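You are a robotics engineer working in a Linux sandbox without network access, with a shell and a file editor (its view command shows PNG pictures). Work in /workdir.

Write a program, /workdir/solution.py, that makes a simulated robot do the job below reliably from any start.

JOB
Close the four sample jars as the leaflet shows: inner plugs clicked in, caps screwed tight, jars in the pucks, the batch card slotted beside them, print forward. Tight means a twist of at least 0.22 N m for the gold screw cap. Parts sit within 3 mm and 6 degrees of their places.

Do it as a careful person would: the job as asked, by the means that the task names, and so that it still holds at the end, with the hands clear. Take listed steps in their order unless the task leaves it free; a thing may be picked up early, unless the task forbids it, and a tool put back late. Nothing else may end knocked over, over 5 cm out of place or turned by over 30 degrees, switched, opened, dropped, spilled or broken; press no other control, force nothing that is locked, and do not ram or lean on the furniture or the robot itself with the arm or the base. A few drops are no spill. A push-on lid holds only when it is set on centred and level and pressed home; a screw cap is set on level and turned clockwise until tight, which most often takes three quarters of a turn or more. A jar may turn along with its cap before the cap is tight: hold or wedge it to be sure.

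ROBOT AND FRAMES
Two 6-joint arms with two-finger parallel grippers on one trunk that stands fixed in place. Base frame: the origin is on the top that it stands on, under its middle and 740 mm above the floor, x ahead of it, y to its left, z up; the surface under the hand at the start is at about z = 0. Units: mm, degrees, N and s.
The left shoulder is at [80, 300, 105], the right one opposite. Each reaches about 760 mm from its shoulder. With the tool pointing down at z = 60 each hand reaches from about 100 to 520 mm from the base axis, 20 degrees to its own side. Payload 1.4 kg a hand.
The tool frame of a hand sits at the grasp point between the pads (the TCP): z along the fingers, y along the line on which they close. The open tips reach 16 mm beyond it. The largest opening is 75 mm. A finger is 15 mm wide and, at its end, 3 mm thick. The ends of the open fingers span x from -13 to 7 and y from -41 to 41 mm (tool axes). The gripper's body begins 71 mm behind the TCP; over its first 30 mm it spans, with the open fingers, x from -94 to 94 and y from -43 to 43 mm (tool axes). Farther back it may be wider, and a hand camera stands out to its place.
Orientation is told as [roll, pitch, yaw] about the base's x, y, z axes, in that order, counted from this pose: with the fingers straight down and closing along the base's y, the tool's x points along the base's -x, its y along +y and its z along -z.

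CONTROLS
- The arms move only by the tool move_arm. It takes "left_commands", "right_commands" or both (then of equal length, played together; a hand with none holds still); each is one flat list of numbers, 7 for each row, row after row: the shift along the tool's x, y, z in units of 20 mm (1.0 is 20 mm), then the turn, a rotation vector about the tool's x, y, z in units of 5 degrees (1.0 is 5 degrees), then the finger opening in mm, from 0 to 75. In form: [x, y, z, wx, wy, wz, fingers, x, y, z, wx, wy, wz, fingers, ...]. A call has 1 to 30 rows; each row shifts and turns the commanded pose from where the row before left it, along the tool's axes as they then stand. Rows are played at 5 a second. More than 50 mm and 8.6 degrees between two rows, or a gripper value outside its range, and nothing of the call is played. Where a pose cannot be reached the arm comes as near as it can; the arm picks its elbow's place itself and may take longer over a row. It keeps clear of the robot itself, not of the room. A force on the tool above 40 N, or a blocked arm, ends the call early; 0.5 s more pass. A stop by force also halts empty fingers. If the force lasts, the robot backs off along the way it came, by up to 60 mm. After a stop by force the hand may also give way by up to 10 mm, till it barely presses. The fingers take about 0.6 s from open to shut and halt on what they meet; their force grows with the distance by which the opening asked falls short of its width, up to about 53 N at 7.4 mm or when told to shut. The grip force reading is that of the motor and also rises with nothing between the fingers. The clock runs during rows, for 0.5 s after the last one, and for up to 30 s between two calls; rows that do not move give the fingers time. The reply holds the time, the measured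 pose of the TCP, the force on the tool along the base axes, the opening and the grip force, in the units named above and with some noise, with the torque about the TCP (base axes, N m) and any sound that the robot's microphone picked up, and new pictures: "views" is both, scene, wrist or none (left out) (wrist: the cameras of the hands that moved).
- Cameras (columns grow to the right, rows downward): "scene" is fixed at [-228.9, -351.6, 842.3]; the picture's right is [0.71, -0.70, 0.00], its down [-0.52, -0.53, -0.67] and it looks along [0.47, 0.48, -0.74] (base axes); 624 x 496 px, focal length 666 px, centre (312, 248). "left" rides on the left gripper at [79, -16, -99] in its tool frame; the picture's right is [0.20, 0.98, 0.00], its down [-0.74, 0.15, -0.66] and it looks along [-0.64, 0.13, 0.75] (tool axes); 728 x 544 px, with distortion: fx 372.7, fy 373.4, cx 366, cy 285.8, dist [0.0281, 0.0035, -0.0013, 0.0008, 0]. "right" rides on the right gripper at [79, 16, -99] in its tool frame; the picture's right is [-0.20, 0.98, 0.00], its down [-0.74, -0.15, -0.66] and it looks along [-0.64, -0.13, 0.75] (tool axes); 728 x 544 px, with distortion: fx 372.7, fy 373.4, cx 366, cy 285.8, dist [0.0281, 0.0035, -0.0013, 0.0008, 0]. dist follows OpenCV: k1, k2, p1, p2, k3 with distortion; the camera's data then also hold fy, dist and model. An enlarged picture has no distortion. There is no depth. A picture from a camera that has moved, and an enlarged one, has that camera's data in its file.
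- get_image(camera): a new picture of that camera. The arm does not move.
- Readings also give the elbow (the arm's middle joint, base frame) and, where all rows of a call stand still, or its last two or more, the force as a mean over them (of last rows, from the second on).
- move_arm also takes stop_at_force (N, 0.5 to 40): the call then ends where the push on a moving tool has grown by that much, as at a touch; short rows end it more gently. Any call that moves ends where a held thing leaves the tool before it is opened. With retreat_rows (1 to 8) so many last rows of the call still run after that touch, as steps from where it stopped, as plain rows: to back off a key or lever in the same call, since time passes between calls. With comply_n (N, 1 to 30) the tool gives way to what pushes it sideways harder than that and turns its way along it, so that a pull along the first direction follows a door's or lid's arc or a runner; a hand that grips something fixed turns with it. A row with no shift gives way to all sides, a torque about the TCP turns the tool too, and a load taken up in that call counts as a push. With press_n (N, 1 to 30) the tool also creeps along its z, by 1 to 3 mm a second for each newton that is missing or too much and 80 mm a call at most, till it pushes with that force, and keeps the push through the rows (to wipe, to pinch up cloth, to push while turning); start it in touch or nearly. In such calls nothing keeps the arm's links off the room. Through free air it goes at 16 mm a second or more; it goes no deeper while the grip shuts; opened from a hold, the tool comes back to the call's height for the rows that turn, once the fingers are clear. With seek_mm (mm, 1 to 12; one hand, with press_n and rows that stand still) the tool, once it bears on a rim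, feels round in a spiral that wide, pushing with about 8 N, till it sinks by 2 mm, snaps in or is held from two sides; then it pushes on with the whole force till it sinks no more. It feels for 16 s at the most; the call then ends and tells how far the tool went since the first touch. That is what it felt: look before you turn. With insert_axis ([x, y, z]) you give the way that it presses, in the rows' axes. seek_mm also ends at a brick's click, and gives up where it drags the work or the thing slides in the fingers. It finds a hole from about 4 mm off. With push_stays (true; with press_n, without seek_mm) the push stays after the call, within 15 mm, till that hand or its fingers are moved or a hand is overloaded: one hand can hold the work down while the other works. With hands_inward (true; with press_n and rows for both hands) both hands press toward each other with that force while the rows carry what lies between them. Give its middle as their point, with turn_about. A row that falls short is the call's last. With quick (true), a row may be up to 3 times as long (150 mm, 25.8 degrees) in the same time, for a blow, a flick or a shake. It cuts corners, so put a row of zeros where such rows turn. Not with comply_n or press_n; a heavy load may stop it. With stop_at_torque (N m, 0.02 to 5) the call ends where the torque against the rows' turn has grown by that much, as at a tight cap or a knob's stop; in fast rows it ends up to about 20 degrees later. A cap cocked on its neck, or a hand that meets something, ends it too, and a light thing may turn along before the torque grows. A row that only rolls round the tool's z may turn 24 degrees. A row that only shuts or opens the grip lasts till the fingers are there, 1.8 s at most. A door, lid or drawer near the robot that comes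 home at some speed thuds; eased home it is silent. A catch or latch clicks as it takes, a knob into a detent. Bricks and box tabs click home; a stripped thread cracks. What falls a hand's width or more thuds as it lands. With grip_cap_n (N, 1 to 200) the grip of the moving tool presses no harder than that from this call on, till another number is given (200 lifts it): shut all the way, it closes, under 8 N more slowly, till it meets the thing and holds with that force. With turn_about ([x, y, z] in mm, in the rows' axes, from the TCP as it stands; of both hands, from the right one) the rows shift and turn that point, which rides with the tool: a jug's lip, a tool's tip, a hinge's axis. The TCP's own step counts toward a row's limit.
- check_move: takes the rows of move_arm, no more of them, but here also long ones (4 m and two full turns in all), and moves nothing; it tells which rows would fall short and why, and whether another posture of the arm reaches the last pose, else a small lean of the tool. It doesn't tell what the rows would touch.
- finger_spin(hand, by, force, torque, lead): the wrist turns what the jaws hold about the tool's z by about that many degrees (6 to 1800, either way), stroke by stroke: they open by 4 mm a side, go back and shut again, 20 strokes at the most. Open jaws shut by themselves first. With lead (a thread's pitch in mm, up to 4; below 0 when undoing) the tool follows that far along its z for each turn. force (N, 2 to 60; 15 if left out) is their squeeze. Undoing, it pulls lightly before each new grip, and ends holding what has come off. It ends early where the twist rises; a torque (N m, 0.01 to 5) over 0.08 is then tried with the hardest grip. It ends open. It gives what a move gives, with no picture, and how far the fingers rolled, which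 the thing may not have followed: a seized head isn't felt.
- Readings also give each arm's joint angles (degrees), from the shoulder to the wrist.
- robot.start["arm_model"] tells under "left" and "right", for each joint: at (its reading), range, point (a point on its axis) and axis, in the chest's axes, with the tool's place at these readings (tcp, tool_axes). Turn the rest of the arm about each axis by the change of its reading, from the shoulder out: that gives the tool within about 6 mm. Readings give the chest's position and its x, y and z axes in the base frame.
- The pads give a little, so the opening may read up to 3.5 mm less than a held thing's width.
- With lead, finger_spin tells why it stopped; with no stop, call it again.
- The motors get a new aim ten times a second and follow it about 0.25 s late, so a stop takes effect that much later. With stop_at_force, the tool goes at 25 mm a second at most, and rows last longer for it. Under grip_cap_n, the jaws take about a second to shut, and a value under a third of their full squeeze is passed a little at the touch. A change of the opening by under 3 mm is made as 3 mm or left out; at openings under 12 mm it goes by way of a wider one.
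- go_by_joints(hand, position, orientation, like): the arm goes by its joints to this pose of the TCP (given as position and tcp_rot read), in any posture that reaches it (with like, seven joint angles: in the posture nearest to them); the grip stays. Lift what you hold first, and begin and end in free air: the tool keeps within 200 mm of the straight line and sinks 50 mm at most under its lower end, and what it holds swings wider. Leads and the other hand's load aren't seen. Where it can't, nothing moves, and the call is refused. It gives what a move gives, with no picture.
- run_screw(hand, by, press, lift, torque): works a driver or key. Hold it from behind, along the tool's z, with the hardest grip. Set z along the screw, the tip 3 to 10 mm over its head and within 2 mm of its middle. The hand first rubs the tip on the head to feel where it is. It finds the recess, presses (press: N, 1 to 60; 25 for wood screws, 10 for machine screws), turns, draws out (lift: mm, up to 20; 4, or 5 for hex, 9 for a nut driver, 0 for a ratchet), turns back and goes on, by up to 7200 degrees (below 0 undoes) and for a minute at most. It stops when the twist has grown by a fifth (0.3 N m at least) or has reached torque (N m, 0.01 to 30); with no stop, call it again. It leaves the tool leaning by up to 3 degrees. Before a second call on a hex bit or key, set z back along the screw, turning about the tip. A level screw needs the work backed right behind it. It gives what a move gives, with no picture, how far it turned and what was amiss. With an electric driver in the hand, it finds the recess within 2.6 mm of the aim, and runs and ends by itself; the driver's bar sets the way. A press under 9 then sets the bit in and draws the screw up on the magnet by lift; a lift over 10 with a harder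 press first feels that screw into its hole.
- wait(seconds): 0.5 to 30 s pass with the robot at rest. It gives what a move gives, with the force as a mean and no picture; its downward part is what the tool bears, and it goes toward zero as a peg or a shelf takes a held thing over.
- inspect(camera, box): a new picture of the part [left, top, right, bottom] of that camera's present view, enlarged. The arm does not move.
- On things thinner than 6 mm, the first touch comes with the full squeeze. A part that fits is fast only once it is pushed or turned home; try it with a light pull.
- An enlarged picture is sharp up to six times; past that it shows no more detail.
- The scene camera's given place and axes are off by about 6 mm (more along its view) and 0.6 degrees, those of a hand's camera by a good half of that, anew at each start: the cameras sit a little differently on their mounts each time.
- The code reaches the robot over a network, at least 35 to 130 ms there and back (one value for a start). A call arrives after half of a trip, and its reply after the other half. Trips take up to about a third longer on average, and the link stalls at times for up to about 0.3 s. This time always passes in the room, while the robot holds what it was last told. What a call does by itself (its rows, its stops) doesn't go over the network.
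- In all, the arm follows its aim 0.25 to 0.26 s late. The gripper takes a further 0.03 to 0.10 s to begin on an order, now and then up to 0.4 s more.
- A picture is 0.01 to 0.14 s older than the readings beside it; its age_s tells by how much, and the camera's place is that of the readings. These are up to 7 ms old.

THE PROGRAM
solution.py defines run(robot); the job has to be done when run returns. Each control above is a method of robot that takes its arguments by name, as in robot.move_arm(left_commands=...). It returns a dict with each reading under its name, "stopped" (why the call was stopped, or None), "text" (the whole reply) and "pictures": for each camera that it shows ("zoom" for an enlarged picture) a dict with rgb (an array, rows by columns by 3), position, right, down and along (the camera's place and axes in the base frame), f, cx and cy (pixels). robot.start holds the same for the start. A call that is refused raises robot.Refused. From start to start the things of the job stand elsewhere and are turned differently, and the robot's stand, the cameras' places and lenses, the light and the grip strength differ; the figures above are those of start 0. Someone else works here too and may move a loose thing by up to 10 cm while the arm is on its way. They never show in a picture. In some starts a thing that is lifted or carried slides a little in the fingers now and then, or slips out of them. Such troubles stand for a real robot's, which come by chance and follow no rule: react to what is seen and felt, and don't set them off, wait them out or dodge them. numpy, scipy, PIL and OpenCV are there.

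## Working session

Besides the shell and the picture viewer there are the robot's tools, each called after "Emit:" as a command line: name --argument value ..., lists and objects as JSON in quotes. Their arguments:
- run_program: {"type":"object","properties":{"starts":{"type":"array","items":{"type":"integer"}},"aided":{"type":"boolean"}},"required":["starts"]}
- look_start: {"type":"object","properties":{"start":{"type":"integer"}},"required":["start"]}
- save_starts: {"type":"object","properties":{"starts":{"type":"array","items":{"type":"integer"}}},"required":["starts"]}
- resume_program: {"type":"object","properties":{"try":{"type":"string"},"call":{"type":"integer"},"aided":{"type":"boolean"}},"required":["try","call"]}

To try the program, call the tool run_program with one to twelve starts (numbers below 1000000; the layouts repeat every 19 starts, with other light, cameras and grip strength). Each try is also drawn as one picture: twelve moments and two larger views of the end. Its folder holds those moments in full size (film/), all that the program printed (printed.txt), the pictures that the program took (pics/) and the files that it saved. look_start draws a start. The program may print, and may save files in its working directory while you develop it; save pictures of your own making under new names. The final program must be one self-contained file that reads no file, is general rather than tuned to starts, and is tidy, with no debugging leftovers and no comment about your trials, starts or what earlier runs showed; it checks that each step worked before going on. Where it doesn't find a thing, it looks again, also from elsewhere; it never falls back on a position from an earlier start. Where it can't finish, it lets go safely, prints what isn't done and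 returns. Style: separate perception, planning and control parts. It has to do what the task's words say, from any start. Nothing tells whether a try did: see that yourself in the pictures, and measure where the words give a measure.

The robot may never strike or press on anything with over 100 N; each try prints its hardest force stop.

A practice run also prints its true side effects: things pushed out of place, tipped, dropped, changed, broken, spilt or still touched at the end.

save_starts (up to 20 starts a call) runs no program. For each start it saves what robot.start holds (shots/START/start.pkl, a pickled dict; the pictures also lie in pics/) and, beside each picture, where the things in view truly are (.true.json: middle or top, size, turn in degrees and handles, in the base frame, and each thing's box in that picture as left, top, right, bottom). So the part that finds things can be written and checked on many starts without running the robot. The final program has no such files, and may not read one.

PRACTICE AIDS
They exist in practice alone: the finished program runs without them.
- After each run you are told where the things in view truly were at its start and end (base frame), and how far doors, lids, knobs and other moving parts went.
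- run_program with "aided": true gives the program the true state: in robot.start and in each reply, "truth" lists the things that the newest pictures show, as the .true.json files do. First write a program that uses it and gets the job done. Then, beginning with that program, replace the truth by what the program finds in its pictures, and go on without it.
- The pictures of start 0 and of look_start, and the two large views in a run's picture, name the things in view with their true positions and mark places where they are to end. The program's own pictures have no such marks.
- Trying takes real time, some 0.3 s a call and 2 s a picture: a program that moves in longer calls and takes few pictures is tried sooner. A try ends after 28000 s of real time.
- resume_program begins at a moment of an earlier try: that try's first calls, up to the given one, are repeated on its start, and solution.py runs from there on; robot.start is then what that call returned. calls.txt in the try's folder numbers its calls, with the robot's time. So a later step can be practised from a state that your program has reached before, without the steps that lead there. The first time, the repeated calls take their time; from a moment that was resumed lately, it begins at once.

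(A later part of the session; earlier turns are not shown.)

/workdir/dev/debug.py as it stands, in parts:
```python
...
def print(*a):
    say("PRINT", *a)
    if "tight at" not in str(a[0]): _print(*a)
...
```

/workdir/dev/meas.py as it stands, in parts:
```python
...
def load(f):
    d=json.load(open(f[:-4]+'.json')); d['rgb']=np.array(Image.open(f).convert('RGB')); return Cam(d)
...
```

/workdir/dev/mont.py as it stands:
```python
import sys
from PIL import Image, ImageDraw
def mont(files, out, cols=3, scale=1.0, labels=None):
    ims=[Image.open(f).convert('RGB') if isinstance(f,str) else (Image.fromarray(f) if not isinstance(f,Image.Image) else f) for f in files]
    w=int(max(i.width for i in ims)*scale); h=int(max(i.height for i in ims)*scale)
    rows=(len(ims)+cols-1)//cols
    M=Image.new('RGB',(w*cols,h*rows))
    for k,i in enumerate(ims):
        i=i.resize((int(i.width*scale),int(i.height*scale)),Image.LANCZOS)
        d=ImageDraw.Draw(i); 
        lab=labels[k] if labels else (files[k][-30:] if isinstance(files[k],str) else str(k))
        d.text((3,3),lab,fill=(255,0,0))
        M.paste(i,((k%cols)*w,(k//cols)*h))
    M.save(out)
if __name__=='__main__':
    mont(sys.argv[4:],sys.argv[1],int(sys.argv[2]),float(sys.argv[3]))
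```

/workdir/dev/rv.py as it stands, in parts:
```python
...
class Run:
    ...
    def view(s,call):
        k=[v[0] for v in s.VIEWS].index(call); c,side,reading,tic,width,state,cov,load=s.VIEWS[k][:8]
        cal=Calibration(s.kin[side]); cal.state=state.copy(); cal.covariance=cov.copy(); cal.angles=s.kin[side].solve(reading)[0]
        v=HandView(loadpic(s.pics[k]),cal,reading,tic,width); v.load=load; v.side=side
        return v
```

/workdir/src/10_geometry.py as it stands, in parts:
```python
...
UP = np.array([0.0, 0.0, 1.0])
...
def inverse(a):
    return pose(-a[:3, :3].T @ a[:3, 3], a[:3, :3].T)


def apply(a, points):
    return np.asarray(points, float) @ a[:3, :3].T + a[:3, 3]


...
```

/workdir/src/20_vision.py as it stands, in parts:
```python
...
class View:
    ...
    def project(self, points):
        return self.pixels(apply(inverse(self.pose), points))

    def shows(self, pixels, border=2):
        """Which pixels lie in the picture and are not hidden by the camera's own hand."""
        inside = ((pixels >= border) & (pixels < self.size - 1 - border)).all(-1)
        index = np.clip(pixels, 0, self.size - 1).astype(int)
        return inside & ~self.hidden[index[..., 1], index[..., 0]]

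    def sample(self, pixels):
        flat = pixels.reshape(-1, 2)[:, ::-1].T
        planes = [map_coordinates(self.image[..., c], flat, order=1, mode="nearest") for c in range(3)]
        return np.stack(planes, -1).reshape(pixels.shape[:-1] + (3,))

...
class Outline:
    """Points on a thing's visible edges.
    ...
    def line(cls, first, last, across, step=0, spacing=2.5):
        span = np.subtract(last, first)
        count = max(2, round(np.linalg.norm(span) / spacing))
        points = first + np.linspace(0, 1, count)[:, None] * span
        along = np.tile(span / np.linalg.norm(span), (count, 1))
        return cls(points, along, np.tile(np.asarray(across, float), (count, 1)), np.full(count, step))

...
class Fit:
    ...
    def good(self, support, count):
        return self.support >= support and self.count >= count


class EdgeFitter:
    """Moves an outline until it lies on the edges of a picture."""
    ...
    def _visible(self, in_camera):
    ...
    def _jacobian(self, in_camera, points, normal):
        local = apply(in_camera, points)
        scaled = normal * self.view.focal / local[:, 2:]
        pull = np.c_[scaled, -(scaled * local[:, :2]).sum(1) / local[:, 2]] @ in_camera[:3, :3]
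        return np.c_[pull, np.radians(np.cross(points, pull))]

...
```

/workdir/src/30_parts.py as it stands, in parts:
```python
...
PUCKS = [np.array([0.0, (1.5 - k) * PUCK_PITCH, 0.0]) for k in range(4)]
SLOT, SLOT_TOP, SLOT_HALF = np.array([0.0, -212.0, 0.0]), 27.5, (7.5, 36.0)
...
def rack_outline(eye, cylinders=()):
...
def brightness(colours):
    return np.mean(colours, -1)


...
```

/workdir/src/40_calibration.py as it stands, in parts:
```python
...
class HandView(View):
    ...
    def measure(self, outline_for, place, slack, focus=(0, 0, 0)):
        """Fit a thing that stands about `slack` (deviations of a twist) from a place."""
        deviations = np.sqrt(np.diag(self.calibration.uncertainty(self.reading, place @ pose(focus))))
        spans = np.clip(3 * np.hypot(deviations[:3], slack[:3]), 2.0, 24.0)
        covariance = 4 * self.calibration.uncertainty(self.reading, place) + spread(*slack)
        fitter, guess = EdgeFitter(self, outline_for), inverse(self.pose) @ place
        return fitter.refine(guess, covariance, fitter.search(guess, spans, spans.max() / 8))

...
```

```bash
cd /workdir && sed -n '/== the batch card/,$p' runs/028_start32/dev.txt | cut -c1-220 | head -70; echo; sed -n '/== the batch card/,$p' runs/028_start24/dev.txt | cut -c1-220 | head -40
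```

```text
[1016 #657] == the batch card real 1335
[1023 #659] PLAN right card [ 433.9 -234.2   12. ] -> [409.8 -72.   12. ] merit 10.0 lean 10 grip [-0.  -3.1 44.8] heading 55 
[1028 #661]   confirm card True 0.95/94 R0.77/111 [ 431.2 -234.6   12. ] moved [-2.7 -0.5  0. ] T[450, -233]z[12.0, 82.0]t0y-112
[1030 #663]   confirm card True 0.99/98 R0.72/76 [ 431.1 -234.6   12. ] moved [-0.2  0.   0. ] T[450, -233]z[12.0, 82.0]t0y-112
[1038 #667]   grip w 1.3 29.5
[1038 #667]   tips at 26.6
[1043 #670]   held 0.96/69 [-0.3 -0.  -1.6  0.7  0.1  0.1] r0.85/60 w 1.3 at [408.1 -71.6  78.4] t1 T[420, -72]z[44.0, 114.0]t1y-90
[1045 #672]   held 0.96/70 [-0.  -0.1 -0.1  0.  -0.  -0.1] r0.77/53 w 1.3 at [409.3 -72.3  69.7] t0 T[422, -73]z[35.0, 106.0]t1y-90
[1080 #702] PRINT the batch card: the card did not go into the slot
[1080 #702]   RECOVER
[1081 #704]   held 0.94/68 [-0.1  0.3 -0.2  0.4  0.   0.1] r0.83/58 w 1.3 at [410.9 -73.3  79.5] t0 T[424, -74]z[45.0, 116.0]t1y-90
[1083 #706]   held 0.96/70 [ 0.  -0.2  0.1 -0.2 -0.  -0. ] r0.84/57 w 1.3 at [410.6 -73.3  68.2] t0 T[423, -74]z[33.0, 104.0]t1y-90
[1118 #736] PRINT the batch card: the card did not go into the slot
[1118 #736]   RECOVER
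[1120 #738]   held 0.96/70 [-0.  -0.1 -0.1  0.2 -0.  -0.1] r0.76/53 w 1.3 at [410.9 -72.9  79.8] t0 T[423, -73]z[45.0, 116.0]t2y-90
[1121 #740]   held 0.96/70 [ 0.1 -0.2  0.2 -0.3 -0.  -0. ] r0.80/52 w 1.3 at [410.7 -72.8  66.8] t1 T[423, -73]z[32.0, 103.0]t2y-90
[1155 #769] PRINT the batch card: the card did not go into the slot
[1155 #769]   RECOVER
[1157 #771]   held 0.96/69 [-0.   0.2 -0.   0.3  0.   0. ] r0.93/65 w 1.3 at [410.  -72.5  79.3] t0 T[422, -73]z[45.0, 116.0]t1y-90
[1158 #773]   held 0.96/69 [ 0.  -0.   0.2 -0.3  0.   0. ] r0.79/52 w 1.3 at [409.6 -72.3  65.9] t1 T[422, -73]z[31.0, 102.0]t2y-90
[1190 #799] PRINT the batch card: the card did not go into the slot
[1190 #799]   RECOVER
[1192 #801]   held 0.95/69 [-0.1  0.  -0.6  0.2  0.   0.1] r0.83/59 w 1.3 at [410.6 -72.7  79.8] t0 T[423, -74]z[46.0, 117.0]t1y-90
[1193 #803]   held 0.96/70 [ 0.1 -0.1  0.4 -0.3 -0.  -0.1] r0.84/57 w 1.3 at [410.4 -72.6  68.6] t0 T[423, -74]z[34.0, 105.0]t1y-90
[1206 #814]   down [-2.   1.2 -0.7 -0.2  0.6  0. ] [1.1, 0.9, 2.3]
[1212 #818]   seated card 0.99/98 R0.79/172 [-0.6  0.3 -1.2 -0.5 -1.3 -0.6] T[419, -71]z[12.0, 82.0]t3y-90
[1218 #819] END real 1635

[795 #564] == the batch card real 1084
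[801 #566] PLAN right card [502.7 -31.2  12. ] -> [421.9  73.9  12. ] merit 9.0 lean 30 grip [-0.  -6.9 44.7] heading 33 
[806 #568]   confirm card True 1.00/93 R0.80/130 [502.  -31.8  12. ] moved [-0.7 -0.6  0. ] T[500, -28]z[12.0, 82.0]t0y-115
[808 #570]   confirm card True 1.00/99 R0.77/122 [502.5 -30.8  12. ] moved [0.5 1.1 0. ] T[500, -28]z[12.0, 82.0]t0y-115
[820 #580]   grip w 1.4 28.6
[820 #580]   tips at 24.8
[824 #583]   held 0.99/69 [-0.3  0.6 -0.7 -0.6  0.1  0.2] r0.67/60 w 1.4 at [422.   75.7  77.5] t1 T[421, 80]z[43.0, 114.0]t1y-90
[826 #585]   held 0.99/69 [-0.   0.   0.   0.2  0.   0.1] r0.78/67 w 1.4 at [420.7  74.8  63. ] t1 T[420, 79]z[28.0, 99.0]t1y-90
[862 #620] PRINT the batch card: the card did not go into the slot
[862 #620]   RECOVER
[863 #622]   held 0.96/67 [ 0.   0.1  0.  -0.1  0.  -0. ] r0.70/58 w 1.4 at [423.   72.1  79.4] t0 T[422, 76]z[45.0, 116.0]t1y-90
[864 #624]   held 0.99/68 [ 0.  -0.2  0.1 -0.5  0.   0.1] r0.79/62 w 1.4 at [421.8  72.3  64.9] t1 T[422, 75]z[30.0, 101.0]t1y-90
[870 #629]   down [-1.  -0.5  1.3  0.5 -0.1  0. ] [1.3, 0.6, 0.4]
[876 #633]   seated card 0.95/94 R0.81/193 [-0.1  1.  -0.6 -0.4  0.8 -0.8] T[420, 79]z[12.0, 82.0]t0y-90
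[882 #634] END real 1198
```

```bash
cd /workdir && sed -n '/== the cap of puck 3/,/== the cap of puck 4/p' runs/028_start32/dev.txt | cut -c1-220 | head -70; cat dev/showlog.py; cat dev/rv.py; cat dev/lib.py
```

```text
[646 #421] == the cap of puck 3 real 850
[652 #423] PLAN right cap [ 207.7 -171.5    0. ] -> [417.3  97.8  57.5] merit 9.1 lean 33 grip [-7.4  0.  22.5] heading -30 
[660 #426]   confirm cap True 0.95/129 R0.73/134 [ 207.  -171.5    0. ] moved [-0.7 -0.1  0. ] T[222, -180]z[0.0, 21.0]t0y-98
[662 #428]   confirm cap True 0.70/95 R0.83/86 [ 206.1 -171.5    0. ] moved [-0.9 -0.   0. ] T[222, -180]z[0.0, 21.0]t0y-98
[671 #436]   grip w 54.8 36.2
[671 #436]   tips at 6.0
[680 #442]   held 0.86/96 [ 0.1  1.3 -0.2 -0.6 -1.   0. ] r0.80/68 w 54.8 at [417.3  96.8 102.2] t1 T[422, 94]z[91.0, 113.0]t1y-32
[682 #444]   held 0.87/97 [-0.1 -0.   0.  -0.   0.  -0. ] r0.81/54 w 54.8 at [417.9  96.3  90.4] t0 T[422, 94]z[79.0, 102.0]t1y-32
[692 #454]   held 0.88/98 [ 0.2  0.2  0.   0.3 -0.2 -0. ] r0.73/54 w 54.8 at [415.7  97.2 100.2] t1 T[419, 94]z[88.0, 111.0]t2y-32
[693 #456]   held 0.89/100 [-0.  -0.1 -0.  -0.2  0.1  0. ] r0.71/46 w 54.8 at [416.3  97.2  88.9] t0 T[421, 94]z[77.0, 100.0]t2y-32
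[699 #461]   held 0.85/95 [ 0.1  0.2  0.   0.3 -0.3 -0. ] r0.54/45 w 54.8 at [417.5  96.8 100.4] t1 T[420, 95]z[88.0, 110.0]t1y-32
[701 #463]   held 0.86/96 [ 0.1 -0.2 -0.1 -0.2  0.   0. ] r0.75/49 w 54.8 at [416.8  97.3  88.5] t0 T[420, 95]z[76.0, 100.0]t2y-32
[709 #470] PRINT the cap of puck 3: the cap did not go down into its place
[709 #470]   RECOVER
[715 #473]   held 0.83/93 [-0.3  0.2  0.2  0.3 -0.1 -0. ] R0.62/81 w 54.8 at [209.5 -99.9  34.5] t1 T[222, -109]z[24.0, 46.0]t1y-71
[716 #475]   held 0.80/90 [ 0.1 -0.  -0.  -0.1 -0.1  0. ] R0.65/84 w 54.8 at [210.  -99.8  22.4] t1 T[222, -108]z[13.0, 34.0]t1y-71
[720 #478]   down [ 2.1  0.5 -0.3 -0.  -0.6  0.2] [-0.7, 0.5, 0.9]
[732 #483] PLAN left cap [ 210. -100.    0.] -> [417.3  97.8  57.5] merit 12.1 lean 12 grip [-3.5  0.  22.9] heading 0 
[740 #486]   confirm cap True 0.97/132 r0.98/54 [212.3 -98.9   0. ] moved [2.3 1.1 0. ] T[224, -107]z[0.0, 21.0]t0y-71
[742 #488]   confirm cap True 0.82/112 r0.97/39 [213.6 -98.6   0. ] moved [1.3 0.3 0. ] T[224, -107]z[0.0, 21.0]t0y-71
[749 #494]   grip w 54.8 37.6
[749 #494]   tips at 4.7
[754 #498]   held 0.84/89 [ 0.1  0.4  0.  -0.1 -0.  -0. ] R0.78/198 w 54.8 at [417.5  96.6  98.6] t0 T[419, 97]z[89.0, 110.0]t0y-2
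[756 #500]   held 0.87/92 [-0.  -0.  -0.  -0.1  0.  -0. ] R0.70/171 w 54.8 at [417.1  96.8  87.3] t0 T[419, 97]z[77.0, 99.0]t0y-2
[763 #506]   down [ 0.8  0.7  2.4 -0.2 -0.4  0.2] [1.6, -1.6, 1.3]
[768 #509]   turn 60 F7
[775 #512]   stand_over cap left lean 30 stroke 104.0 merit 13.0
[775 #513]   seated cap 0.96/130 R0.82/125 [-0.1  1.2  1.7  0.2 -0.1 -0. ] T[419, 99]z[60.0, 81.0]t0y-61
[791 #528]   feel F0 twist 0.03
[796 #531]   grip w 54.6 55.0
[803 #534]   turn 104 F14
[810 #537]   grip w 54.8 54.7
[817 #540]   turn 104 F14
[824 #543]   grip w 54.8 55.1
[831 #546]   turn 104 F14
[837 #549]   grip w 54.8 54.7
[849 #557]   feel F36 twist 0.35
[852 #560]   seated cap 0.68/93 R0.69/163 [ 0.1 -0.6 -0.9  0.  -0.1  0. ] T[419, 97]z[58.0, 79.0]t0y-60
[852 #560] PRINT cap 3 is tight at 0.32 N m
[852 #560] == the cap of puck 4 real 1122
# usage: showlog.py run side first last
from lib import *
d=glob.glob(f'/workdir/runs/{sys.argv[1]}*')[0]; side=sys.argv[2]
LOG=pickle.load(open(d+'/log.pkl','rb'))[1]
for n in range(int(sys.argv[3]),int(sys.argv[4])+1):
    c,a,r=LOG[n-1]
    if c!='move_arm': print(n,c,r['text'][:150] if c=='check_move' else ''); continue
    s='left' if 'left_commands' in a else 'right'
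    rows=np.array(a[s+'_commands']).reshape(-1,7); R=rd(r,s)[:3,:3]
    print(n,s[0],f"t{r['t']:.1f} rows{len(rows)} d",R@rows[:,:3].sum(0)*20,'rot',rows[:,3:6].sum(0)*5,'f',rows[-1,6],'| pos',r[s+'_position'],'F',r[s+'_force'],'w',r[s+'_width'],r[s+'_finger_force'],r['stopped'] or '')
# replay helper: rebuild the views of a run
from lib import *
class Run:
    def __init__(s,run):
        s.dir=glob.glob(f'/workdir/runs/{run}*')[0]+'/'
        s.start,s.LOG,s.VIEWS=pickle.load(open(s.dir+'log.pkl','rb'))[:3]
        s.pics=[p for p in sorted(glob.glob(s.dir+'pics/*.png'),key=lambda p:int(p.split('/')[-1].split('_')[0])) if not p.split('/')[-1].startswith('000')]
        s.kin={h:Kinematics(s.start,h) for h in('left','right')}
    def view(s,call):
        k=[v[0] for v in s.VIEWS].index(call); c,side,reading,tic,width,state,cov,load=s.VIEWS[k][:8]
        cal=Calibration(s.kin[side]); cal.state=state.copy(); cal.covariance=cov.copy(); cal.angles=s.kin[side].solve(reading)[0]
        v=HandView(loadpic(s.pics[k]),cal,reading,tic,width); v.load=load; v.side=side
        return v
import glob,pickle,json,sys,time
sys.path.insert(0,'/workdir/dev')
for _f in sorted(glob.glob('/workdir/src/*.py')): exec(compile(open(_f).read(),_f,'exec'))
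from mont import mont
from PIL import Image
def loadpic(f):
    d=json.load(open(f[:-4]+'.json')); d['rgb']=np.array(Image.open(f).convert('RGB')); return d
def rd(L,h): return pose(L[h+'_position'],Rotation.from_euler('xyz',L[h+'_tcp_rot'],degrees=True).as_matrix()@FINGERS_DOWN)
def dots(view,pix,k=1,im=None,col=(255,0,0),gain=1):
    if im is None: im=cv2.resize(np.clip(view.rgb*float(gain),0,255).astype(np.uint8),None,fx=k,fy=k,interpolation=cv2.INTER_CUBIC)
    for u,v in (np.reshape(pix,(-1,2))+.5)*k-.5:
        if abs(u)<5e3 and abs(v)<5e3: cv2.circle(im,(int(u*16),int(v*16)),12,col,-1,cv2.LINE_AA,4)
    return im
def rays(view,uv):
    K=np.array([[view.focal[0],0,view.centre[0]],[0,view.focal[1],view.centre[1]],[0,0,1]])
    n=cv2.undistortPoints(np.array(uv,float).reshape(-1,1,2),K,view.distortion)[:,0]
    return np.c_[n,np.ones(len(n))]
np.set_printoptions(precision=2,suppress=True,linewidth=170)
```

```bash
cd /workdir/dev && python3 showlog.py 028_start32 right 668 702 | cut -c1-170; python3 showlog.py 028_start32 right 800 815 | cut -c1-170; ls ../runs/028_start32/*.jpg | tail -15
```

```text
668 r t1040.6 rows9 d [-0.21 -0.18 32.06] rot [ 0.   -0.01  0.04] f 0.0 | pos [448.5, -231.6, 89.9] F [0.3, -0.6, -0.6] w 1.3 28.7 
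669 r t1043.3 rows10 d [-66.47 155.79   2.73] rot [ -4.01  -1.28 -22.21] f 0.0 | pos [417.4, -66.1, 95.7] F [0.1, 1.8, 0.9] w 1.3 29.2 
670 get_image 
671 r t1044.7 rows2 d [  0.72   0.25 -10.38] rot [0.14 0.65 0.15] f 0.0 | pos [418.7, -66.3, 87.1] F [0.3, 0.5, 0.2] w 1.3 29.0 
672 get_image 
673 r t1045.8 rows1 d [ 0.05  0.19 -2.42] rot [-0.03  0.04 -0.05] f 0.0 | pos [418.8, -65.9, 84.3] F [-0.6, -0.3, 0.9] w 1.3 28.7 
674 r t1046.7 rows1 d [ 0.24  0.   -0.49] rot [0.01 0.04 0.12] f 0.0 | pos [418.8, -66.0, 84.4] F [-0.6, -0.7, 0.8] w 1.3 29.0 
675 r t1047.5 rows1 d [ 0.24  0.05 -0.54] rot [0.01 0.04 0.12] f 0.0 | pos [418.5, -65.8, 82.7] F [-3.0, -2.0, -1.2] w 1.3 29.3 
676 r t1048.4 rows1 d [ 0.41 -0.05  0.39] rot [ 0.08 -0.08 -0.09] f 0.0 | pos [418.8, -66.0, 82.9] F [-0.8, -1.3, 0.0] w 1.3 28.8 
677 r t1050.7 rows8 d [  0.55   0.63 -21.01] rot [-0.   -0.    0.03] f 0.0 | pos [419.6, -66.1, 78.6] F [0.3, 0.3, 7.5] w 1.3 28.8 
678 r t1051.9 rows3 d [-0.29  1.13 21.03] rot [ 0.   -0.02  0.01] f 0.0 | pos [419.8, -65.1, 83.4] F [-3.5, -1.7, -1.4] w 1.3 29.2 
679 r t1052.7 rows1 d [-0.34  0.42  0.01] rot [-0.03  0.08 -0.08] f 0.0 | pos [420.0, -64.5, 83.6] F [-2.7, -1.8, -0.2] w 1.3 29.2 
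680 r t1055.1 rows8 d [  0.6    0.58 -21.  ] rot [-0.   -0.    0.01] f 0.0 | pos [419.8, -64.2, 78.6] F [0.9, 0.3, 8.5] w 1.3 28.8 
681 r t1056.3 rows3 d [-0.32 -3.49 20.96] rot [0.   0.03 0.01] f 0.0 | pos [420.0, -67.1, 85.2] F [-1.5, -1.6, -0.3] w 1.3 29.4 
682 r t1057.3 rows1 d [-0.41 -0.17 -1.01] rot [-0.21  0.09 -0.12] f 0.0 | pos [418.9, -66.0, 83.3] F [-2.4, -1.9, -0.9] w 1.3 28.8 
683 r t1058.1 rows1 d [ 0.19 -0.77  0.04] rot [-0.17  0.04  0.1 ] f 0.0 | pos [418.8, -67.6, 81.3] F [-4.0, -1.5, -0.2] w 1.3 28.9 
684 r t1059.0 rows1 d [0.25 0.11 1.14] rot [ 0.14 -0.07 -0.  ] f 0.0 | pos [419.4, -67.9, 82.8] F [-1.7, -0.7, -0.2] w 1.3 29.6 
685 r t1061.2 rows8 d [  0.47   0.45 -21.01] rot [-0.   -0.    0.02] f 0.0 | pos [418.5, -67.7, 76.7] F [0.3, 1.5, 8.2] w 1.3 29.1 
686 r t1062.5 rows3 d [-0.31  4.4  21.04] rot [-0.   -0.04  0.01] f 0.0 | pos [420.2, -64.3, 82.1] F [-2.6, -2.6, -1.1] w 1.3 29.1 
687 r t1063.3 rows1 d [-0.59  0.84  0.72] rot [ 0.09 -0.21  0.08] f 0.0 | pos [419.7, -63.4, 82.9] F [-1.7, -0.6, -0.4] w 1.3 29.3 
688 r t1064.2 rows1 d [-0.32  0.35  0.28] rot [ 0.09 -0.15  0.07] f 0.0 | pos [419.5, -62.4, 81.1] F [6.0, 3.3, 1.6] w 1.3 29.1 
689 r t1065.1 rows1 d [-0.21 -0.2   1.27] rot [-0.02 -0.1   0.07] f 0.0 | pos [419.5, -62.8, 81.2] F [1.9, 0.6, 0.3] w 1.3 29.3 
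690 r t1065.9 rows1 d [-0.2   0.01  1.22] rot [-0.02 -0.1   0.07] f 0.0 | pos [418.4, -62.5, 81.6] F [1.1, 1.1, -0.2] w 1.3 29.0 
691 r t1067.0 rows1 d [ 0.39 -0.14  1.  ] rot [0.19 0.07 0.01] f 0.0 | pos [418.4, -62.3, 82.6] F [5.0, 2.6, 0.1] w 1.3 29.2 
692 r t1067.8 rows1 d [ 0.4  -0.25  0.44] rot [-0.   -0.05 -0.15] f 0.0 | pos [419.2, -62.8, 83.5] F [-0.1, -0.3, -0.8] w 1.3 28.6 
693 r t1070.1 rows8 d [  0.39   0.59 -21.01] rot [-0.01 -0.01  0.04] f 0.0 | pos [419.0, -63.3, 77.6] F [0.2, 0.8, 3.6] w 1.3 28.6 
694 r t1071.4 rows3 d [-0.17 -6.65 20.9 ] rot [0.   0.06 0.  ] f 0.0 | pos [418.7, -67.7, 86.2] F [1.7, 0.8, 0.0] w 1.3 28.9 
695 r t1072.2 rows1 d [ 0.28 -0.68 -1.58] rot [-0.08  0.2   0.03] f 0.0 | pos [418.4, -69.3, 84.5] F [-6.4, -2.9, -2.4] w 1.3 28.7 
696 r t1073.1 rows1 d [ 0.45  0.22 -0.64] rot [ 0.02 -0.02 -0.01] f 0.0 | pos [419.5, -68.6, 84.7] F [0.6, 0.5, 0.6] w 1.3 28.9 
697 r t1073.9 rows1 d [-0.15 -0.17 -0.76] rot [ 0.02  0.09 -0.02] f 0.0 | pos [419.4, -68.4, 84.6] F [-1.0, -0.9, -0.4] w 1.3 29.3 
698 r t1074.8 rows1 d [-0.1  -0.28 -0.7 ] rot [ 0.02  0.04 -0.01] f 0.0 | pos [419.6, -68.3, 84.6] F [-0.6, 0.2, -0.1] w 1.3 29.4 
699 r t1075.6 rows1 d [-0.21 -0.34 -0.7 ] rot [-0.04  0.09 -0.02] f 0.0 | pos [418.9, -68.7, 82.1] F [-1.1, -0.1, 0.3] w 1.3 28.7 
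700 r t1076.4 rows1 d [ 0.18 -0.12  0.67] rot [ 0.07 -0.02 -0.01] f 0.0 | pos [419.2, -69.5, 82.2] F [-1.3, 0.0, 0.2] w 1.3 30.0 
701 r t1078.7 rows8 d [  0.45   0.52 -21.01] rot [-0.   -0.    0.02] f 0.0 | pos [418.4, -69.6, 76.7] F [-0.4, 1.6, 6.5] w 1.3 29.0 
702 r t1079.9 rows3 d [-0.47 -0.47 21.01] rot [0. 0. 0.] f 0.0 | pos [420.2, -69.7, 85.7] F [-0.2, -0.1, -0.3] w 1.3 29.4 
800 r t1191.7 rows4 d [-0.29  2.79 14.52] rot [-0.   -0.03  0.  ] f 0.0 | pos [419.7, -66.7, 97.6] F [-0.3, -0.3, -0.1] w 1.3 29.6 
801 get_image 
802 r t1193.0 rows2 d [  0.2    0.39 -11.38] rot [0.08 0.22 0.08] f 0.0 | pos [419.6, -66.4, 85.9] F [-0.1, -0.2, -0.5] w 1.3 29.3 
803 get_image 
804 r t1194.4 rows1 d [-0.01 -0.14 -2.93] rot [-0.07 -0.32 -0.04] f 0.0 | pos [420.4, -67.4, 81.5] F [5.8, 4.1, 1.9] w 1.3 29.0 
805 r t1195.2 rows1 d [-0.75  0.89  1.01] rot [-0.02 -0.02 -0.09] f 0.0 | pos [419.2, -66.3, 80.7] F [-0.2, -0.6, -0.3] w 1.3 29.1 
806 r t1196.0 rows1 d [-0.09  0.28  1.45] rot [ 0.1  -0.13 -0.03] f 0.0 | pos [418.8, -65.7, 82.2] F [0.2, 0.1, -1.3] w 1.3 29.4 
807 r t1196.9 rows1 d [ 0.13 -0.05  0.63] rot [ 0.1  -0.07 -0.04] f 0.0 | pos [418.8, -65.7, 82.2] F [0.0, -1.3, -0.4] w 1.3 29.3 
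808 r t1197.7 rows1 d [ 0.12 -0.05  0.63] rot [ 0.1  -0.07 -0.04] f 0.0 | pos [419.4, -65.7, 83.4] F [1.6, 0.4, 0.4] w 1.3 29.1 
809 r t1200.0 rows8 d [  0.59   0.58 -21.  ] rot [-0. -0.  0.] f 0.0 | pos [419.0, -65.6, 78.8] F [0.5, 0.5, 4.8] w 1.3 29.4 
810 r t1201.2 rows3 d [-0.52  1.02 21.03] rot [-0.   -0.01  0.  ] f 0.0 | pos [419.7, -64.1, 87.7] F [1.3, 0.6, 1.2] w 1.3 29.2 
811 r t1202.1 rows1 d [-0.39 -0.08 -2.39] rot [-0.32  0.26  0.11] f 0.0 | pos [419.5, -63.8, 86.7] F [0.6, 0.0, -0.6] w 1.3 28.8 
812 r t1203.0 rows1 d [-0.31 -0.27 -1.83] rot [-0.32  0.26  0.11] f 0.0 | pos [418.3, -64.3, 82.5] F [-1.5, -1.3, -0.4] w 1.3 29.1 
813 r t1203.8 rows1 d [0.38 0.03 0.47] rot [ 0.17 -0.07  0.07] f 0.0 | pos [419.2, -64.3, 82.7] F [3.5, 2.1, 1.7] w 1.3 29.1 
814 r t1206.1 rows8 d [  0.03   0.29 -21.01] rot [-0. -0.  0.] f 0.0 | pos [417.7, -64.1, 63.5] F [1.1, 0.9, 2.3] w 1.3 29.0 
815 r t1207.3 rows2 d [0. 0. 0.] rot [0. 0. 0.] f 16.0 | pos [419.1, -63.4, 61.3] F [-1.5, -0.1, 0.4] w 16.4 0.1 
../runs/028_start32/o0590_seated_cap.jpg
../runs/028_start32/o0657_seated_cap.jpg
../runs/028_start32/o0661_confirm.jpg
../runs/028_start32/o0663_confirm.jpg
../runs/028_start32/o0670_held.jpg
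../runs/028_start32/o0672_held.jpg
../runs/028_start32/o0704_held.jpg
../runs/028_start32/o0706_held.jpg
../runs/028_start32/o0738_held.jpg
../runs/028_start32/o0740_held.jpg
../runs/028_start32/o0771_held.jpg
../runs/028_start32/o0773_held.jpg
../runs/028_start32/o0801_held.jpg
../runs/028_start32/o0803_held.jpg
../runs/028_start32/o0818_seated_card.jpg
```

```bash
cd /workdir/dev && python3 showlog.py 028_start24 right 583 630 | cut -c1-170; python3 showlog.py 028_start32 right 442 470 | cut -c1-170
```

```text
583 get_image 
584 r t825.6 rows2 d [  0.2   -1.02 -11.33] rot [ 0.12 -0.59  0.11] f 0.0 | pos [417.3, 73.4, 76.7] F [6.9, 5.0, 1.9] w 1.4 28.8 
585 get_image 
586 r t826.5 rows1 d [-0.01  0.1  -2.52] rot [0.07 0.17 0.06] f 0.0 | pos [417.5, 73.3, 74.5] F [0.9, 2.2, 1.2] w 1.4 28.9 
587 r t827.3 rows1 d [ 0.48 -0.52  2.83] rot [ 0.28 -0.36 -0.13] f 0.0 | pos [417.1, 72.2, 76.9] F [4.0, 3.2, 0.8] w 1.4 28.5 
588 r t828.1 rows1 d [0.71 0.11 1.52] rot [ 0.14 -0.08 -0.08] f 0.0 | pos [417.4, 72.4, 77.9] F [-1.4, 0.2, -0.1] w 1.4 28.1 
589 r t828.8 rows1 d [ 0.55 -0.01  0.97] rot [ 0.11 -0.08 -0.03] f 0.0 | pos [418.3, 72.3, 79.7] F [-2.1, -1.0, -0.7] w 1.4 28.7 
590 r t831.0 rows8 d [  0.16   0.49 -20.99] rot [-0. -0. -0.] f 0.0 | pos [418.4, 73.4, 72.9] F [1.5, 1.5, 3.8] w 1.4 28.6 
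591 r t832.1 rows3 d [-0.09  1.09 21.03] rot [-0. -0.  0.] f 0.0 | pos [419.3, 74.9, 84.3] F [-1.8, -1.7, -0.5] w 1.4 28.1 
592 r t832.9 rows1 d [-0.49 -0.58 -2.53] rot [0.03 0.35 0.02] f 0.0 | pos [417.0, 73.9, 78.6] F [-6.2, -5.3, -1.9] w 1.4 28.6 
593 r t833.7 rows1 d [ 0.77 -0.01  0.6 ] rot [0.14 0.02 0.02] f 0.0 | pos [419.4, 73.9, 81.7] F [-2.5, -1.6, -0.3] w 1.4 28.6 
594 r t834.4 rows1 d [-0.54 -0.   -1.11] rot [-0.08  0.08  0.02] f 0.0 | pos [418.6, 74.5, 81.8] F [2.8, 1.9, 1.0] w 1.4 28.0 
595 r t835.2 rows1 d [-0.11 -0.34 -1.16] rot [-0.05  0.08  0.06] f 0.0 | pos [418.3, 73.1, 78.3] F [-5.0, -4.3, -1.8] w 1.4 28.8 
596 r t836.0 rows1 d [0.06 0.44 0.76] rot [ 0.   -0.2  -0.03] f 0.0 | pos [419.3, 73.4, 79.5] F [-2.0, -1.4, 0.2] w 1.4 29.0 
597 r t836.7 rows1 d [-0.49  0.27  0.1 ] rot [-0.11 -0.14 -0.03] f 0.0 | pos [418.8, 73.8, 79.6] F [1.4, 1.5, 0.6] w 1.4 29.0 
598 r t838.9 rows8 d [  0.48   0.47 -20.98] rot [-0. -0. -0.] f 0.0 | pos [419.4, 74.4, 74.9] F [0.6, -0.1, 4.3] w 1.4 28.9 
599 r t840.0 rows3 d [-0.38 -3.33 20.92] rot [ 0.  0. -0.] f 0.0 | pos [418.5, 71.2, 85.6] F [-2.8, -3.0, -1.4] w 1.4 28.8 
600 r t841.0 rows1 d [-0.11 -0.2  -3.27] rot [-0.38  0.24  0.06] f 0.0 | pos [417.9, 71.9, 76.9] F [5.1, 3.9, 1.5] w 1.4 28.6 
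601 r t841.8 rows1 d [ 0.27 -0.55  1.51] rot [ 0.17 -0.09  0.06] f 0.0 | pos [418.8, 70.2, 75.7] F [1.3, 0.9, -0.1] w 1.4 28.5 
602 r t842.5 rows1 d [-0.23  0.38  2.17] rot [ 0.14 -0.14 -0.08] f 0.0 | pos [418.1, 70.5, 77.7] F [5.7, 4.5, 1.3] w 1.4 28.0 
603 r t843.3 rows1 d [0.16 0.22 1.07] rot [ 0.03 -0.03 -0.17] f 0.0 | pos [418.1, 70.0, 77.2] F [-1.0, -1.1, -0.7] w 1.4 28.0 
604 r t844.0 rows1 d [0.16 0.49 1.34] rot [ 0.08 -0.08 -0.17] f 0.0 | pos [418.2, 70.5, 77.5] F [0.4, 0.0, -1.2] w 1.4 28.4 
605 r t844.8 rows1 d [0.1  0.22 1.18] rot [ 0.05 -0.03 -0.13] f 0.0 | pos [418.5, 70.7, 80.1] F [-1.4, -0.5, -0.7] w 1.4 28.5 
606 r t847.0 rows8 d [  0.28   0.37 -20.99] rot [-0. -0. -0.] f 0.0 | pos [418.5, 70.7, 73.6] F [3.3, 0.6, 6.1] w 1.4 28.8 
607 r t848.1 rows3 d [-0.24  4.14 21.1 ] rot [-0.01 -0.01  0.  ] f 0.0 | pos [419.6, 74.9, 84.5] F [-1.9, -1.7, -1.3] w 1.4 28.6 
608 r t848.9 rows1 d [-0.64  0.27 -2.64] rot [-0.08  0.29  0.3 ] f 0.0 | pos [418.6, 75.9, 82.8] F [1.0, 0.5, 0.9] w 1.4 28.6 
609 r t849.7 rows1 d [-0.1  -0.28 -1.7 ] rot [-0.25  0.18  0.11] f 0.0 | pos [418.1, 75.3, 81.4] F [-1.8, 0.0, -0.3] w 1.4 28.6 
610 r t850.4 rows1 d [ 0.18  0.06 -0.93] rot [-0.08 -0.04  0.02] f 0.0 | pos [418.3, 75.2, 80.2] F [-0.7, -0.2, -0.2] w 1.4 28.9 
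611 r t852.6 rows8 d [  0.45   0.43 -20.98] rot [-0. -0. -0.] f 0.0 | pos [419.8, 75.7, 74.8] F [1.8, 2.1, 6.6] w 1.4 28.4 
612 r t853.8 rows3 d [-0.28 -6.2  20.9 ] rot [ 0.01  0.01 -0.  ] f 0.0 | pos [418.3, 70.8, 82.6] F [-0.6, 0.3, -0.3] w 1.4 28.3 
613 r t854.5 rows1 d [ 0.04 -0.78 -1.63] rot [-0.19  0.02  0.01] f 0.0 | pos [417.9, 70.2, 79.7] F [-0.2, 0.3, 0.8] w 1.4 27.9 
614 r t855.3 rows1 d [ 0.27 -0.44 -0.04] rot [-0.16 -0.09 -0.03] f 0.0 | pos [418.1, 69.4, 78.2] F [-1.9, -1.2, -0.5] w 1.4 28.8 
615 r t856.0 rows1 d [ 0.15 -0.    0.78] rot [ 0.17 -0.09  0.06] f 0.0 | pos [418.7, 69.6, 78.8] F [-3.9, -3.0, -1.2] w 1.4 28.1 
616 r t856.9 rows1 d [-0.18 -0.11  0.45] rot [ 0.11 -0.09  0.06] f 0.0 | pos [418.7, 70.7, 79.3] F [5.7, 3.7, 0.5] w 1.4 28.2 
617 r t857.6 rows1 d [-0.18 -0.72  0.18] rot [ 0.   -0.03 -0.03] f 0.0 | pos [418.3, 68.7, 75.0] F [0.7, 1.1, -0.4] w 1.4 28.7 
618 r t858.4 rows1 d [0.04 0.38 2.54] rot [ 0.25 -0.08 -0.18] f 0.0 | pos [418.1, 68.7, 75.1] F [-0.4, -0.4, 0.1] w 1.4 28.6 
619 r t860.6 rows8 d [  0.32   0.55 -20.98] rot [-0. -0. -0.] f 0.0 | pos [418.4, 68.5, 73.5] F [0.0, -0.6, 3.0] w 1.4 28.9 
620 r t861.7 rows3 d [-0.09 -0.27 20.99] rot [-0.  0.  0.] f 0.0 | pos [419.1, 69.3, 81.0] F [-2.8, -2.1, -1.4] w 1.4 28.5 
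621 r t863.1 rows4 d [ 0.05  2.89 14.51] rot [-0.01 -0.    0.  ] f 0.0 | pos [419.4, 70.2, 93.0] F [-5.5, -3.3, -1.9] w 1.4 28.5 
622 get_image 
623 r t864.3 rows2 d [ -0.08  -0.15 -12.02] rot [ 0.01 -0.13 -0.03] f 0.0 | pos [418.3, 70.5, 78.5] F [1.3, 2.2, 0.9] w 1.4 28.8 
624 get_image 
625 r t865.4 rows1 d [-0.03 -0.15 -2.59] rot [ 0.01 -0.48  0.05] f 0.0 | pos [419.3, 70.6, 78.2] F [6.5, 6.0, 2.3] w 1.4 28.3 
626 r t866.2 rows1 d [-0.53  0.77  0.74] rot [ 0.11 -0.15 -0.11] f 0.0 | pos [418.9, 71.6, 77.6] F [0.8, 1.1, 0.1] w 1.4 29.0 
627 r t867.0 rows1 d [-0.31  0.23  1.07] rot [ 0.14 -0.15 -0.07] f 0.0 | pos [418.7, 71.8, 78.6] F [-3.1, -2.9, -1.5] w 1.4 28.7 
628 r t867.7 rows1 d [-0.2   0.11  0.52] rot [ 0.17 -0.15 -0.02] f 0.0 | pos [419.0, 72.3, 80.0] F [1.7, 0.9, 0.3] w 1.4 29.0 
629 r t869.9 rows8 d [  0.13   0.37 -20.99] rot [-0. -0. -0.] f 0.0 | pos [417.4, 71.3, 61.8] F [1.3, 0.6, 0.4] w 1.4 28.8 
630 r t871.0 rows2 d [0. 0. 0.] rot [0. 0. 0.] f 16.0 | pos [417.5, 71.8, 62.7] F [-0.9, -1.1, 0.1] w 16.5 0.0 
442 get_image 
443 r t681.5 rows2 d [  1.55   0.13 -11.87] rot [-0.38  1.04  0.27] f 0.0 | pos [415.6, 100.6, 115.7] F [0.6, -0.5, 0.4] w 54.8 37.0 
444 get_image 
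445 r t682.7 rows1 d [ 0.03  0.12 -2.5 ] rot [-0.01 -0.03  0.  ] f 0.0 | pos [415.9, 100.5, 113.2] F [1.1, 0.5, 0.1] w 54.8 36.5 
446 r t683.5 rows1 d [-0.53  0.92  0.07] rot [-0.06 -0.07 -0.18] f 0.0 | pos [415.5, 100.6, 112.3] F [-2.0, -2.9, -1.4] w 54.8 37.0 
447 r t684.4 rows1 d [-0.3   0.87  0.56] rot [ 0.06 -0.13  0.  ] f 0.0 | pos [416.2, 101.8, 113.0] F [-0.8, -0.8, -1.1] w 54.8 36.8 
448 r t685.2 rows1 d [-0.69  0.21  0.18] rot [ 0.06 -0.07  0.  ] f 0.0 | pos [415.5, 102.6, 112.3] F [6.4, 5.6, 2.1] w 54.8 37.2 
449 r t686.1 rows1 d [-0.3  -0.23  0.56] rot [ 0.04 -0.07  0.05] f 0.0 | pos [415.3, 102.0, 110.2] F [2.6, 3.4, 2.1] w 54.8 37.4 
450 r t687.0 rows1 d [-0.2   0.1   1.72] rot [ 0.09 -0.07  0.05] f 0.0 | pos [415.5, 102.1, 112.8] F [-1.9, -0.8, -0.4] w 54.8 37.1 
451 r t689.1 rows7 d [  0.7    1.15 -21.38] rot [-0.   -0.01 -0.01] f 0.0 | pos [415.8, 105.0, 108.7] F [1.3, 0.1, 5.7] w 54.8 36.3 
452 r t690.4 rows3 d [-0.43 -0.75 23.89] rot [-0.    0.01  0.  ] f 0.0 | pos [414.4, 102.5, 117.7] F [-1.9, -2.4, -1.1] w 54.8 37.3 
453 r t691.9 rows4 d [-0.11 -0.27 11.92] rot [-0.    0.01  0.  ] f 0.0 | pos [413.3, 101.1, 125.3] F [0.7, 0.5, 0.8] w 54.8 36.4 
454 get_image 
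455 r t693.2 rows2 d [  0.2    0.15 -11.89] rot [ 0.24  0.13 -0.14] f 0.0 | pos [413.9, 101.5, 114.2] F [5.4, 4.5, 1.5] w 54.8 36.7 
456 get_image 
457 r t694.4 rows1 d [-0.01  0.04 -2.49] rot [-0.19 -0.05  0.11] f 0.0 | pos [415.0, 101.9, 113.2] F [1.0, 2.5, -0.8] w 54.8 36.6 
458 r t696.5 rows7 d [  0.71   0.97 -21.39] rot [ 0.   -0.01 -0.  ] f 0.0 | pos [415.8, 104.4, 108.6] F [0.7, 0.1, 3.5] w 54.8 36.6 
459 r t697.7 rows3 d [-0.48 -0.65 23.9 ] rot [-0.    0.01  0.  ] f 0.0 | pos [414.2, 102.7, 118.3] F [1.3, 0.9, 0.9] w 54.8 36.4 
460 r t699.2 rows4 d [-0.17 -0.25 11.91] rot [-0.    0.01  0.  ] f 0.0 | pos [415.0, 100.8, 125.6] F [5.8, 5.7, 2.8] w 54.8 36.6 
461 get_image 
462 r t700.6 rows2 d [  0.2    0.18 -11.9 ] rot [ 0.31  0.21 -0.17] f 0.0 | pos [414.3, 101.6, 113.8] F [2.4, 1.6, -0.5] w 54.8 36.9 
463 get_image 
464 r t701.9 rows1 d [-0.09 -0.06 -2.46] rot [-0.16 -0.02  0.09] f 0.0 | pos [413.9, 101.7, 110.6] F [-5.0, -5.2, -3.7] w 54.8 36.3 
465 r t702.7 rows1 d [0.48 0.18 1.53] rot [ 0.01 -0.24 -0.29] f 0.0 | pos [415.5, 102.5, 112.8] F [1.2, 1.6, 0.2] w 54.8 37.0 
466 r t703.6 rows1 d [-0.4  -0.25  0.32] rot [ 0.05  0.09 -0.06] f 0.0 | pos [415.6, 102.3, 112.9] F [1.0, 2.3, 0.9] w 54.8 36.6 
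467 r t704.4 rows1 d [-0.45 -0.14  0.26] rot [ 0.02  0.03 -0.11] f 0.0 | pos [415.1, 102.5, 112.6] F [0.7, 0.5, 0.6] w 54.8 36.9 
468 r t705.3 rows1 d [-0.17 -0.25  0.43] rot [-0.01 -0.03  0.17] f 0.0 | pos [415.2, 102.2, 112.6] F [0.9, 0.5, 0.0] w 54.8 36.6 
469 r t707.3 rows7 d [  0.74   0.98 -21.39] rot [ 0.   -0.01 -0.  ] f 0.0 | pos [415.1, 103.6, 108.9] F [-0.4, -0.4, 3.3] w 54.8 36.5 
470 r t708.6 rows3 d [-0.57 -0.76 23.89] rot [-0.    0.01  0.  ] f 0.0 | pos [413.2, 102.3, 120.3] F [-2.5, -1.6, -0.7] w 54.8 37.0 
```

```bash
cd /workdir/dev && python3 -c "
from lib import *
mont(['../runs/028_start32/o0672_held.jpg','../runs/028_start32/o0803_held.jpg','../runs/028_start24/o0585_held.jpg','../runs/028_start32/o0818_seated_card.jpg'],'/workdir/v/a.png',2,0.75)
"
```

```text
(no output)
```

View /workdir/v/a.png

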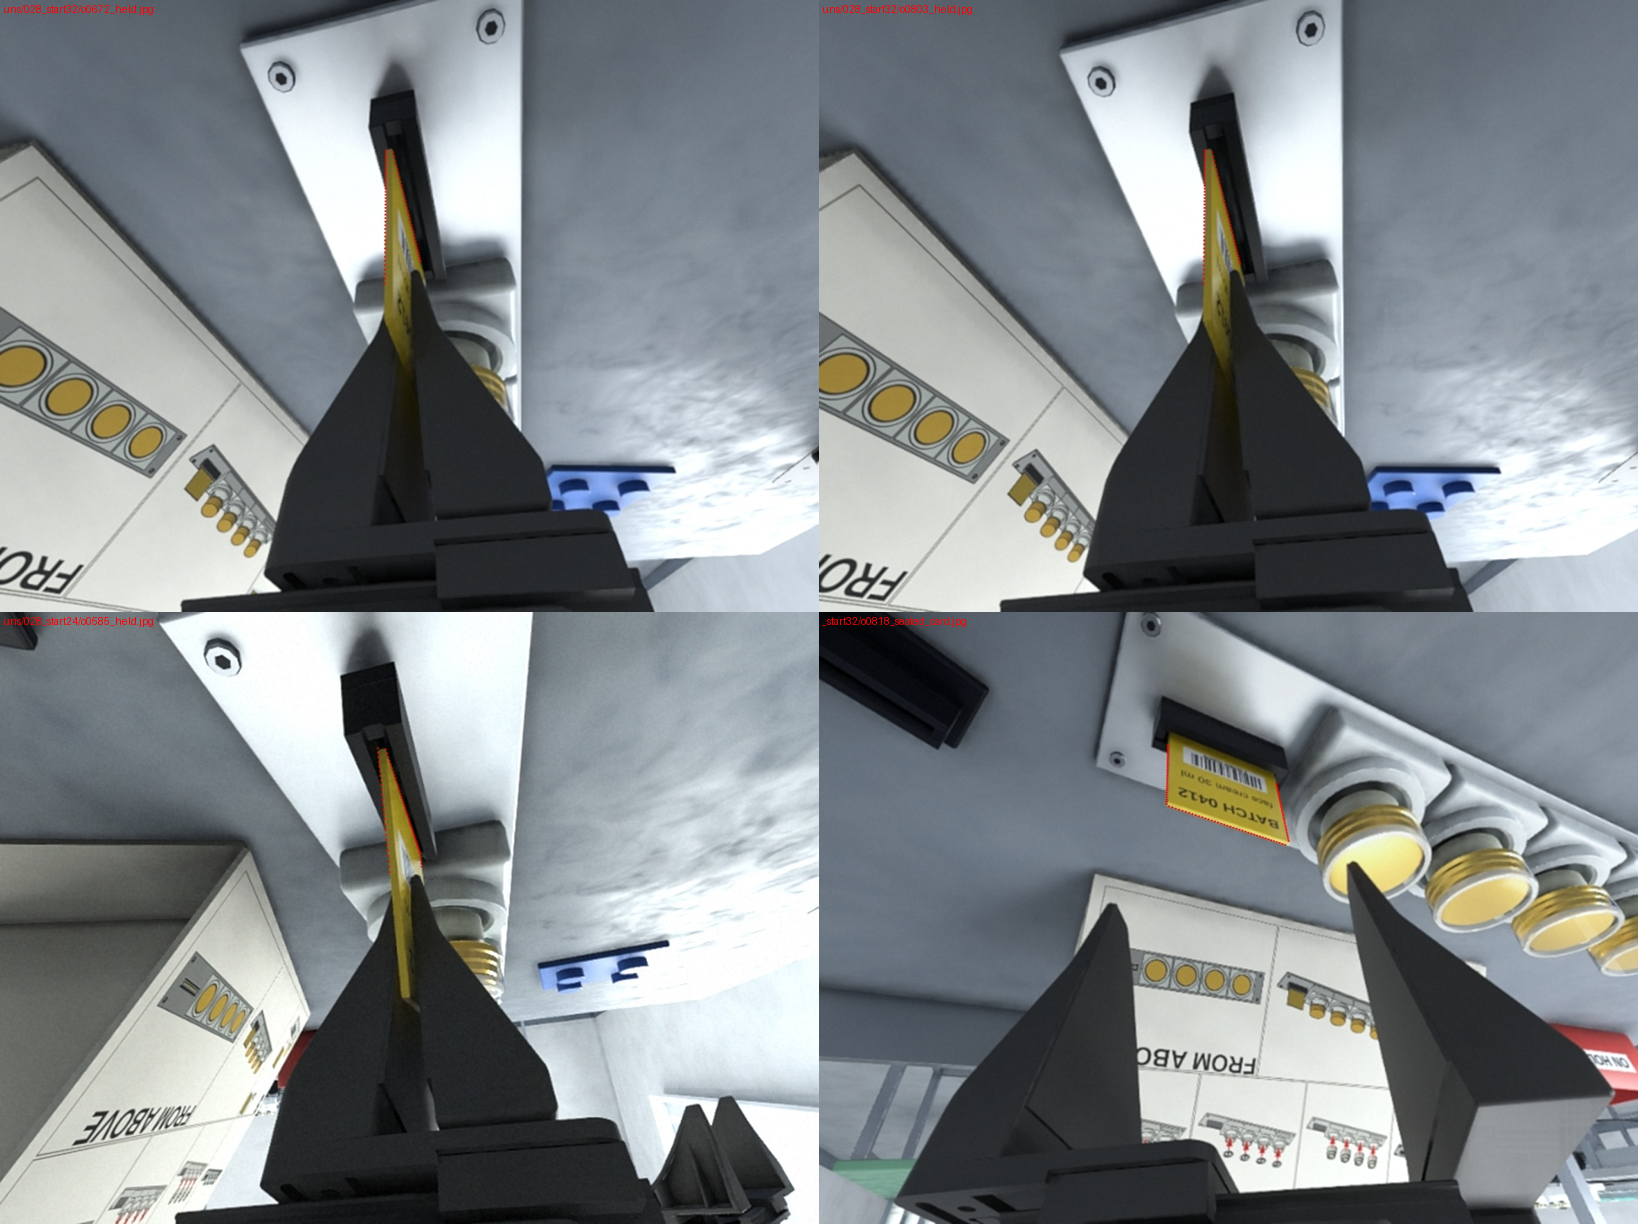

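```bash
cd /workdir/dev && cat > t_plate.py <<'E'
from rv import *
import collections
res=collections.defaultdict(list)
for run in sys.argv[1:]:
    R=Run(run); SN=pickle.load(open(R.dir+'log.pkl','rb'))[3]; rack=list(SN.values())[0][1]['rack']
    for v0 in R.VIEWS[4:]:
        v=R.view(v0[0])
        if not v.shows(v.project(apply(rack,[[0,-250,6]])),20).all(): continue
        fit=v.measure(lambda e: rack_outline(e,[(*p[:2],29,31,81) for p in PUCKS]),rack,(.5,.5,.5,.2,.2,.2),PUCKS[3]+41*UP)
        if not fit.good(.7,130): continue
        eye=inverse(fit.in_camera)[:3,3]
        if np.linalg.norm(eye-SLOT)>330: continue
        for name,a,b,out in (('front',[-45.5,-268,6],[-45.5,-180,6],[-1,0,0]),('back',[45.5,-268,6],[45.5,-180,6],[1,0,0]),('end',[-42,-272,6],[42,-272,6],[0,-1,0])):
            L=Outline.line(a,b,out,0); f=EdgeFitter(v,lambda e:L); o,at,n=f._visible(fit.in_camera)
            if len(at)<15: continue
            J=f._jacobian(fit.in_camera,o.points,n)[:,:3]; perm=J@out; perz=J[:,2]
            mm=np.arange(-8,8.01,.1)
            prof=np.median(brightness(v.sample(at[:,None]+n[:,None]*(perm[:,None]*mm)[...,None])),0)
            sl=np.gradient(prof); k=np.abs(sl).argmax()
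            slope=np.median(-perz/perm)   # apparent outward mm per mm lower
            res[name].append((slope,mm[k],sl[k]*10/np.median(perm)))
for name,r in res.items():
    r=np.array(r); print(name,len(r))
    for lo,hi in ((-9,-.6),(-.6,-.3),(-.3,-.1),(-.1,.1),(.1,.3),(.3,.6),(.6,9)):
        m=(r[:,0]>=lo)&(r[:,0]<hi)
        if m.sum(): print('  slope',lo,hi,m.sum(),'mean slope %.2f'%r[m,0].mean(),'offs',np.percentile(r[m,1],[10,25,50,75,90]),'str',np.percentile(r[m,2],[10,50,90]))
E
python3 t_plate.py 028_start19 028_start20 028_start22 028_start24 028_start26 028_start27 028_start29 028_start30 028_start31 028_start32
```

```text
front 48
  slope -0.1 0.1 1 mean slope -0.04 offs [-0.2 -0.2 -0.2 -0.2 -0.2] str [-56.5 -56.5 -56.5]
  slope 0.1 0.3 19 mean slope 0.24 offs [-0.1  -0.    0.1   0.1   0.22] str [-23.6  -17.99 -13.72]
  slope 0.3 0.6 21 mean slope 0.33 offs [-0.   0.1  0.2  0.3  0.4] str [-35.21 -17.09 -12.67]
  slope 0.6 9 7 mean slope 0.95 offs [0.52 0.75 1.   1.45 1.5 ] str [-22.08 -20.83 -18.17]
back 50
  slope -9 -0.6 48 mean slope -0.88 offs [-0.9  -0.5  -0.2   0.27  4.87] str [-26.   -16.97  27.03]
  slope -0.6 -0.3 2 mean slope -0.49 offs [-0.16 -0.1  -0.    0.1   0.16] str [-48.79 -36.82 -24.85]
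end 52
  slope -9 -0.6 39 mean slope -1.25 offs [-4.86 -1.8  -1.3  -0.95 -0.7 ] str [-20.46 -16.3   -0.76]
  slope -0.3 -0.1 4 mean slope -0.19 offs [-0.67 -0.63 -0.5  -0.3  -0.12] str [-29.36 -19.16 -17.89]
  slope -0.1 0.1 5 mean slope -0.04 offs [-0.52 -0.4  -0.3  -0.2  -0.08] str [-34.86 -30.97 -23.78]
  slope 0.1 0.3 3 mean slope 0.21 offs [-1.36 -1.3  -1.2  -0.7  -0.4 ] str [-36.54 -36.04 -29.81]
  slope 0.6 9 1 mean slope 0.69 offs [-1. -1. -1. -1. -1.] str [-59.63 -59.63 -59.63]
```

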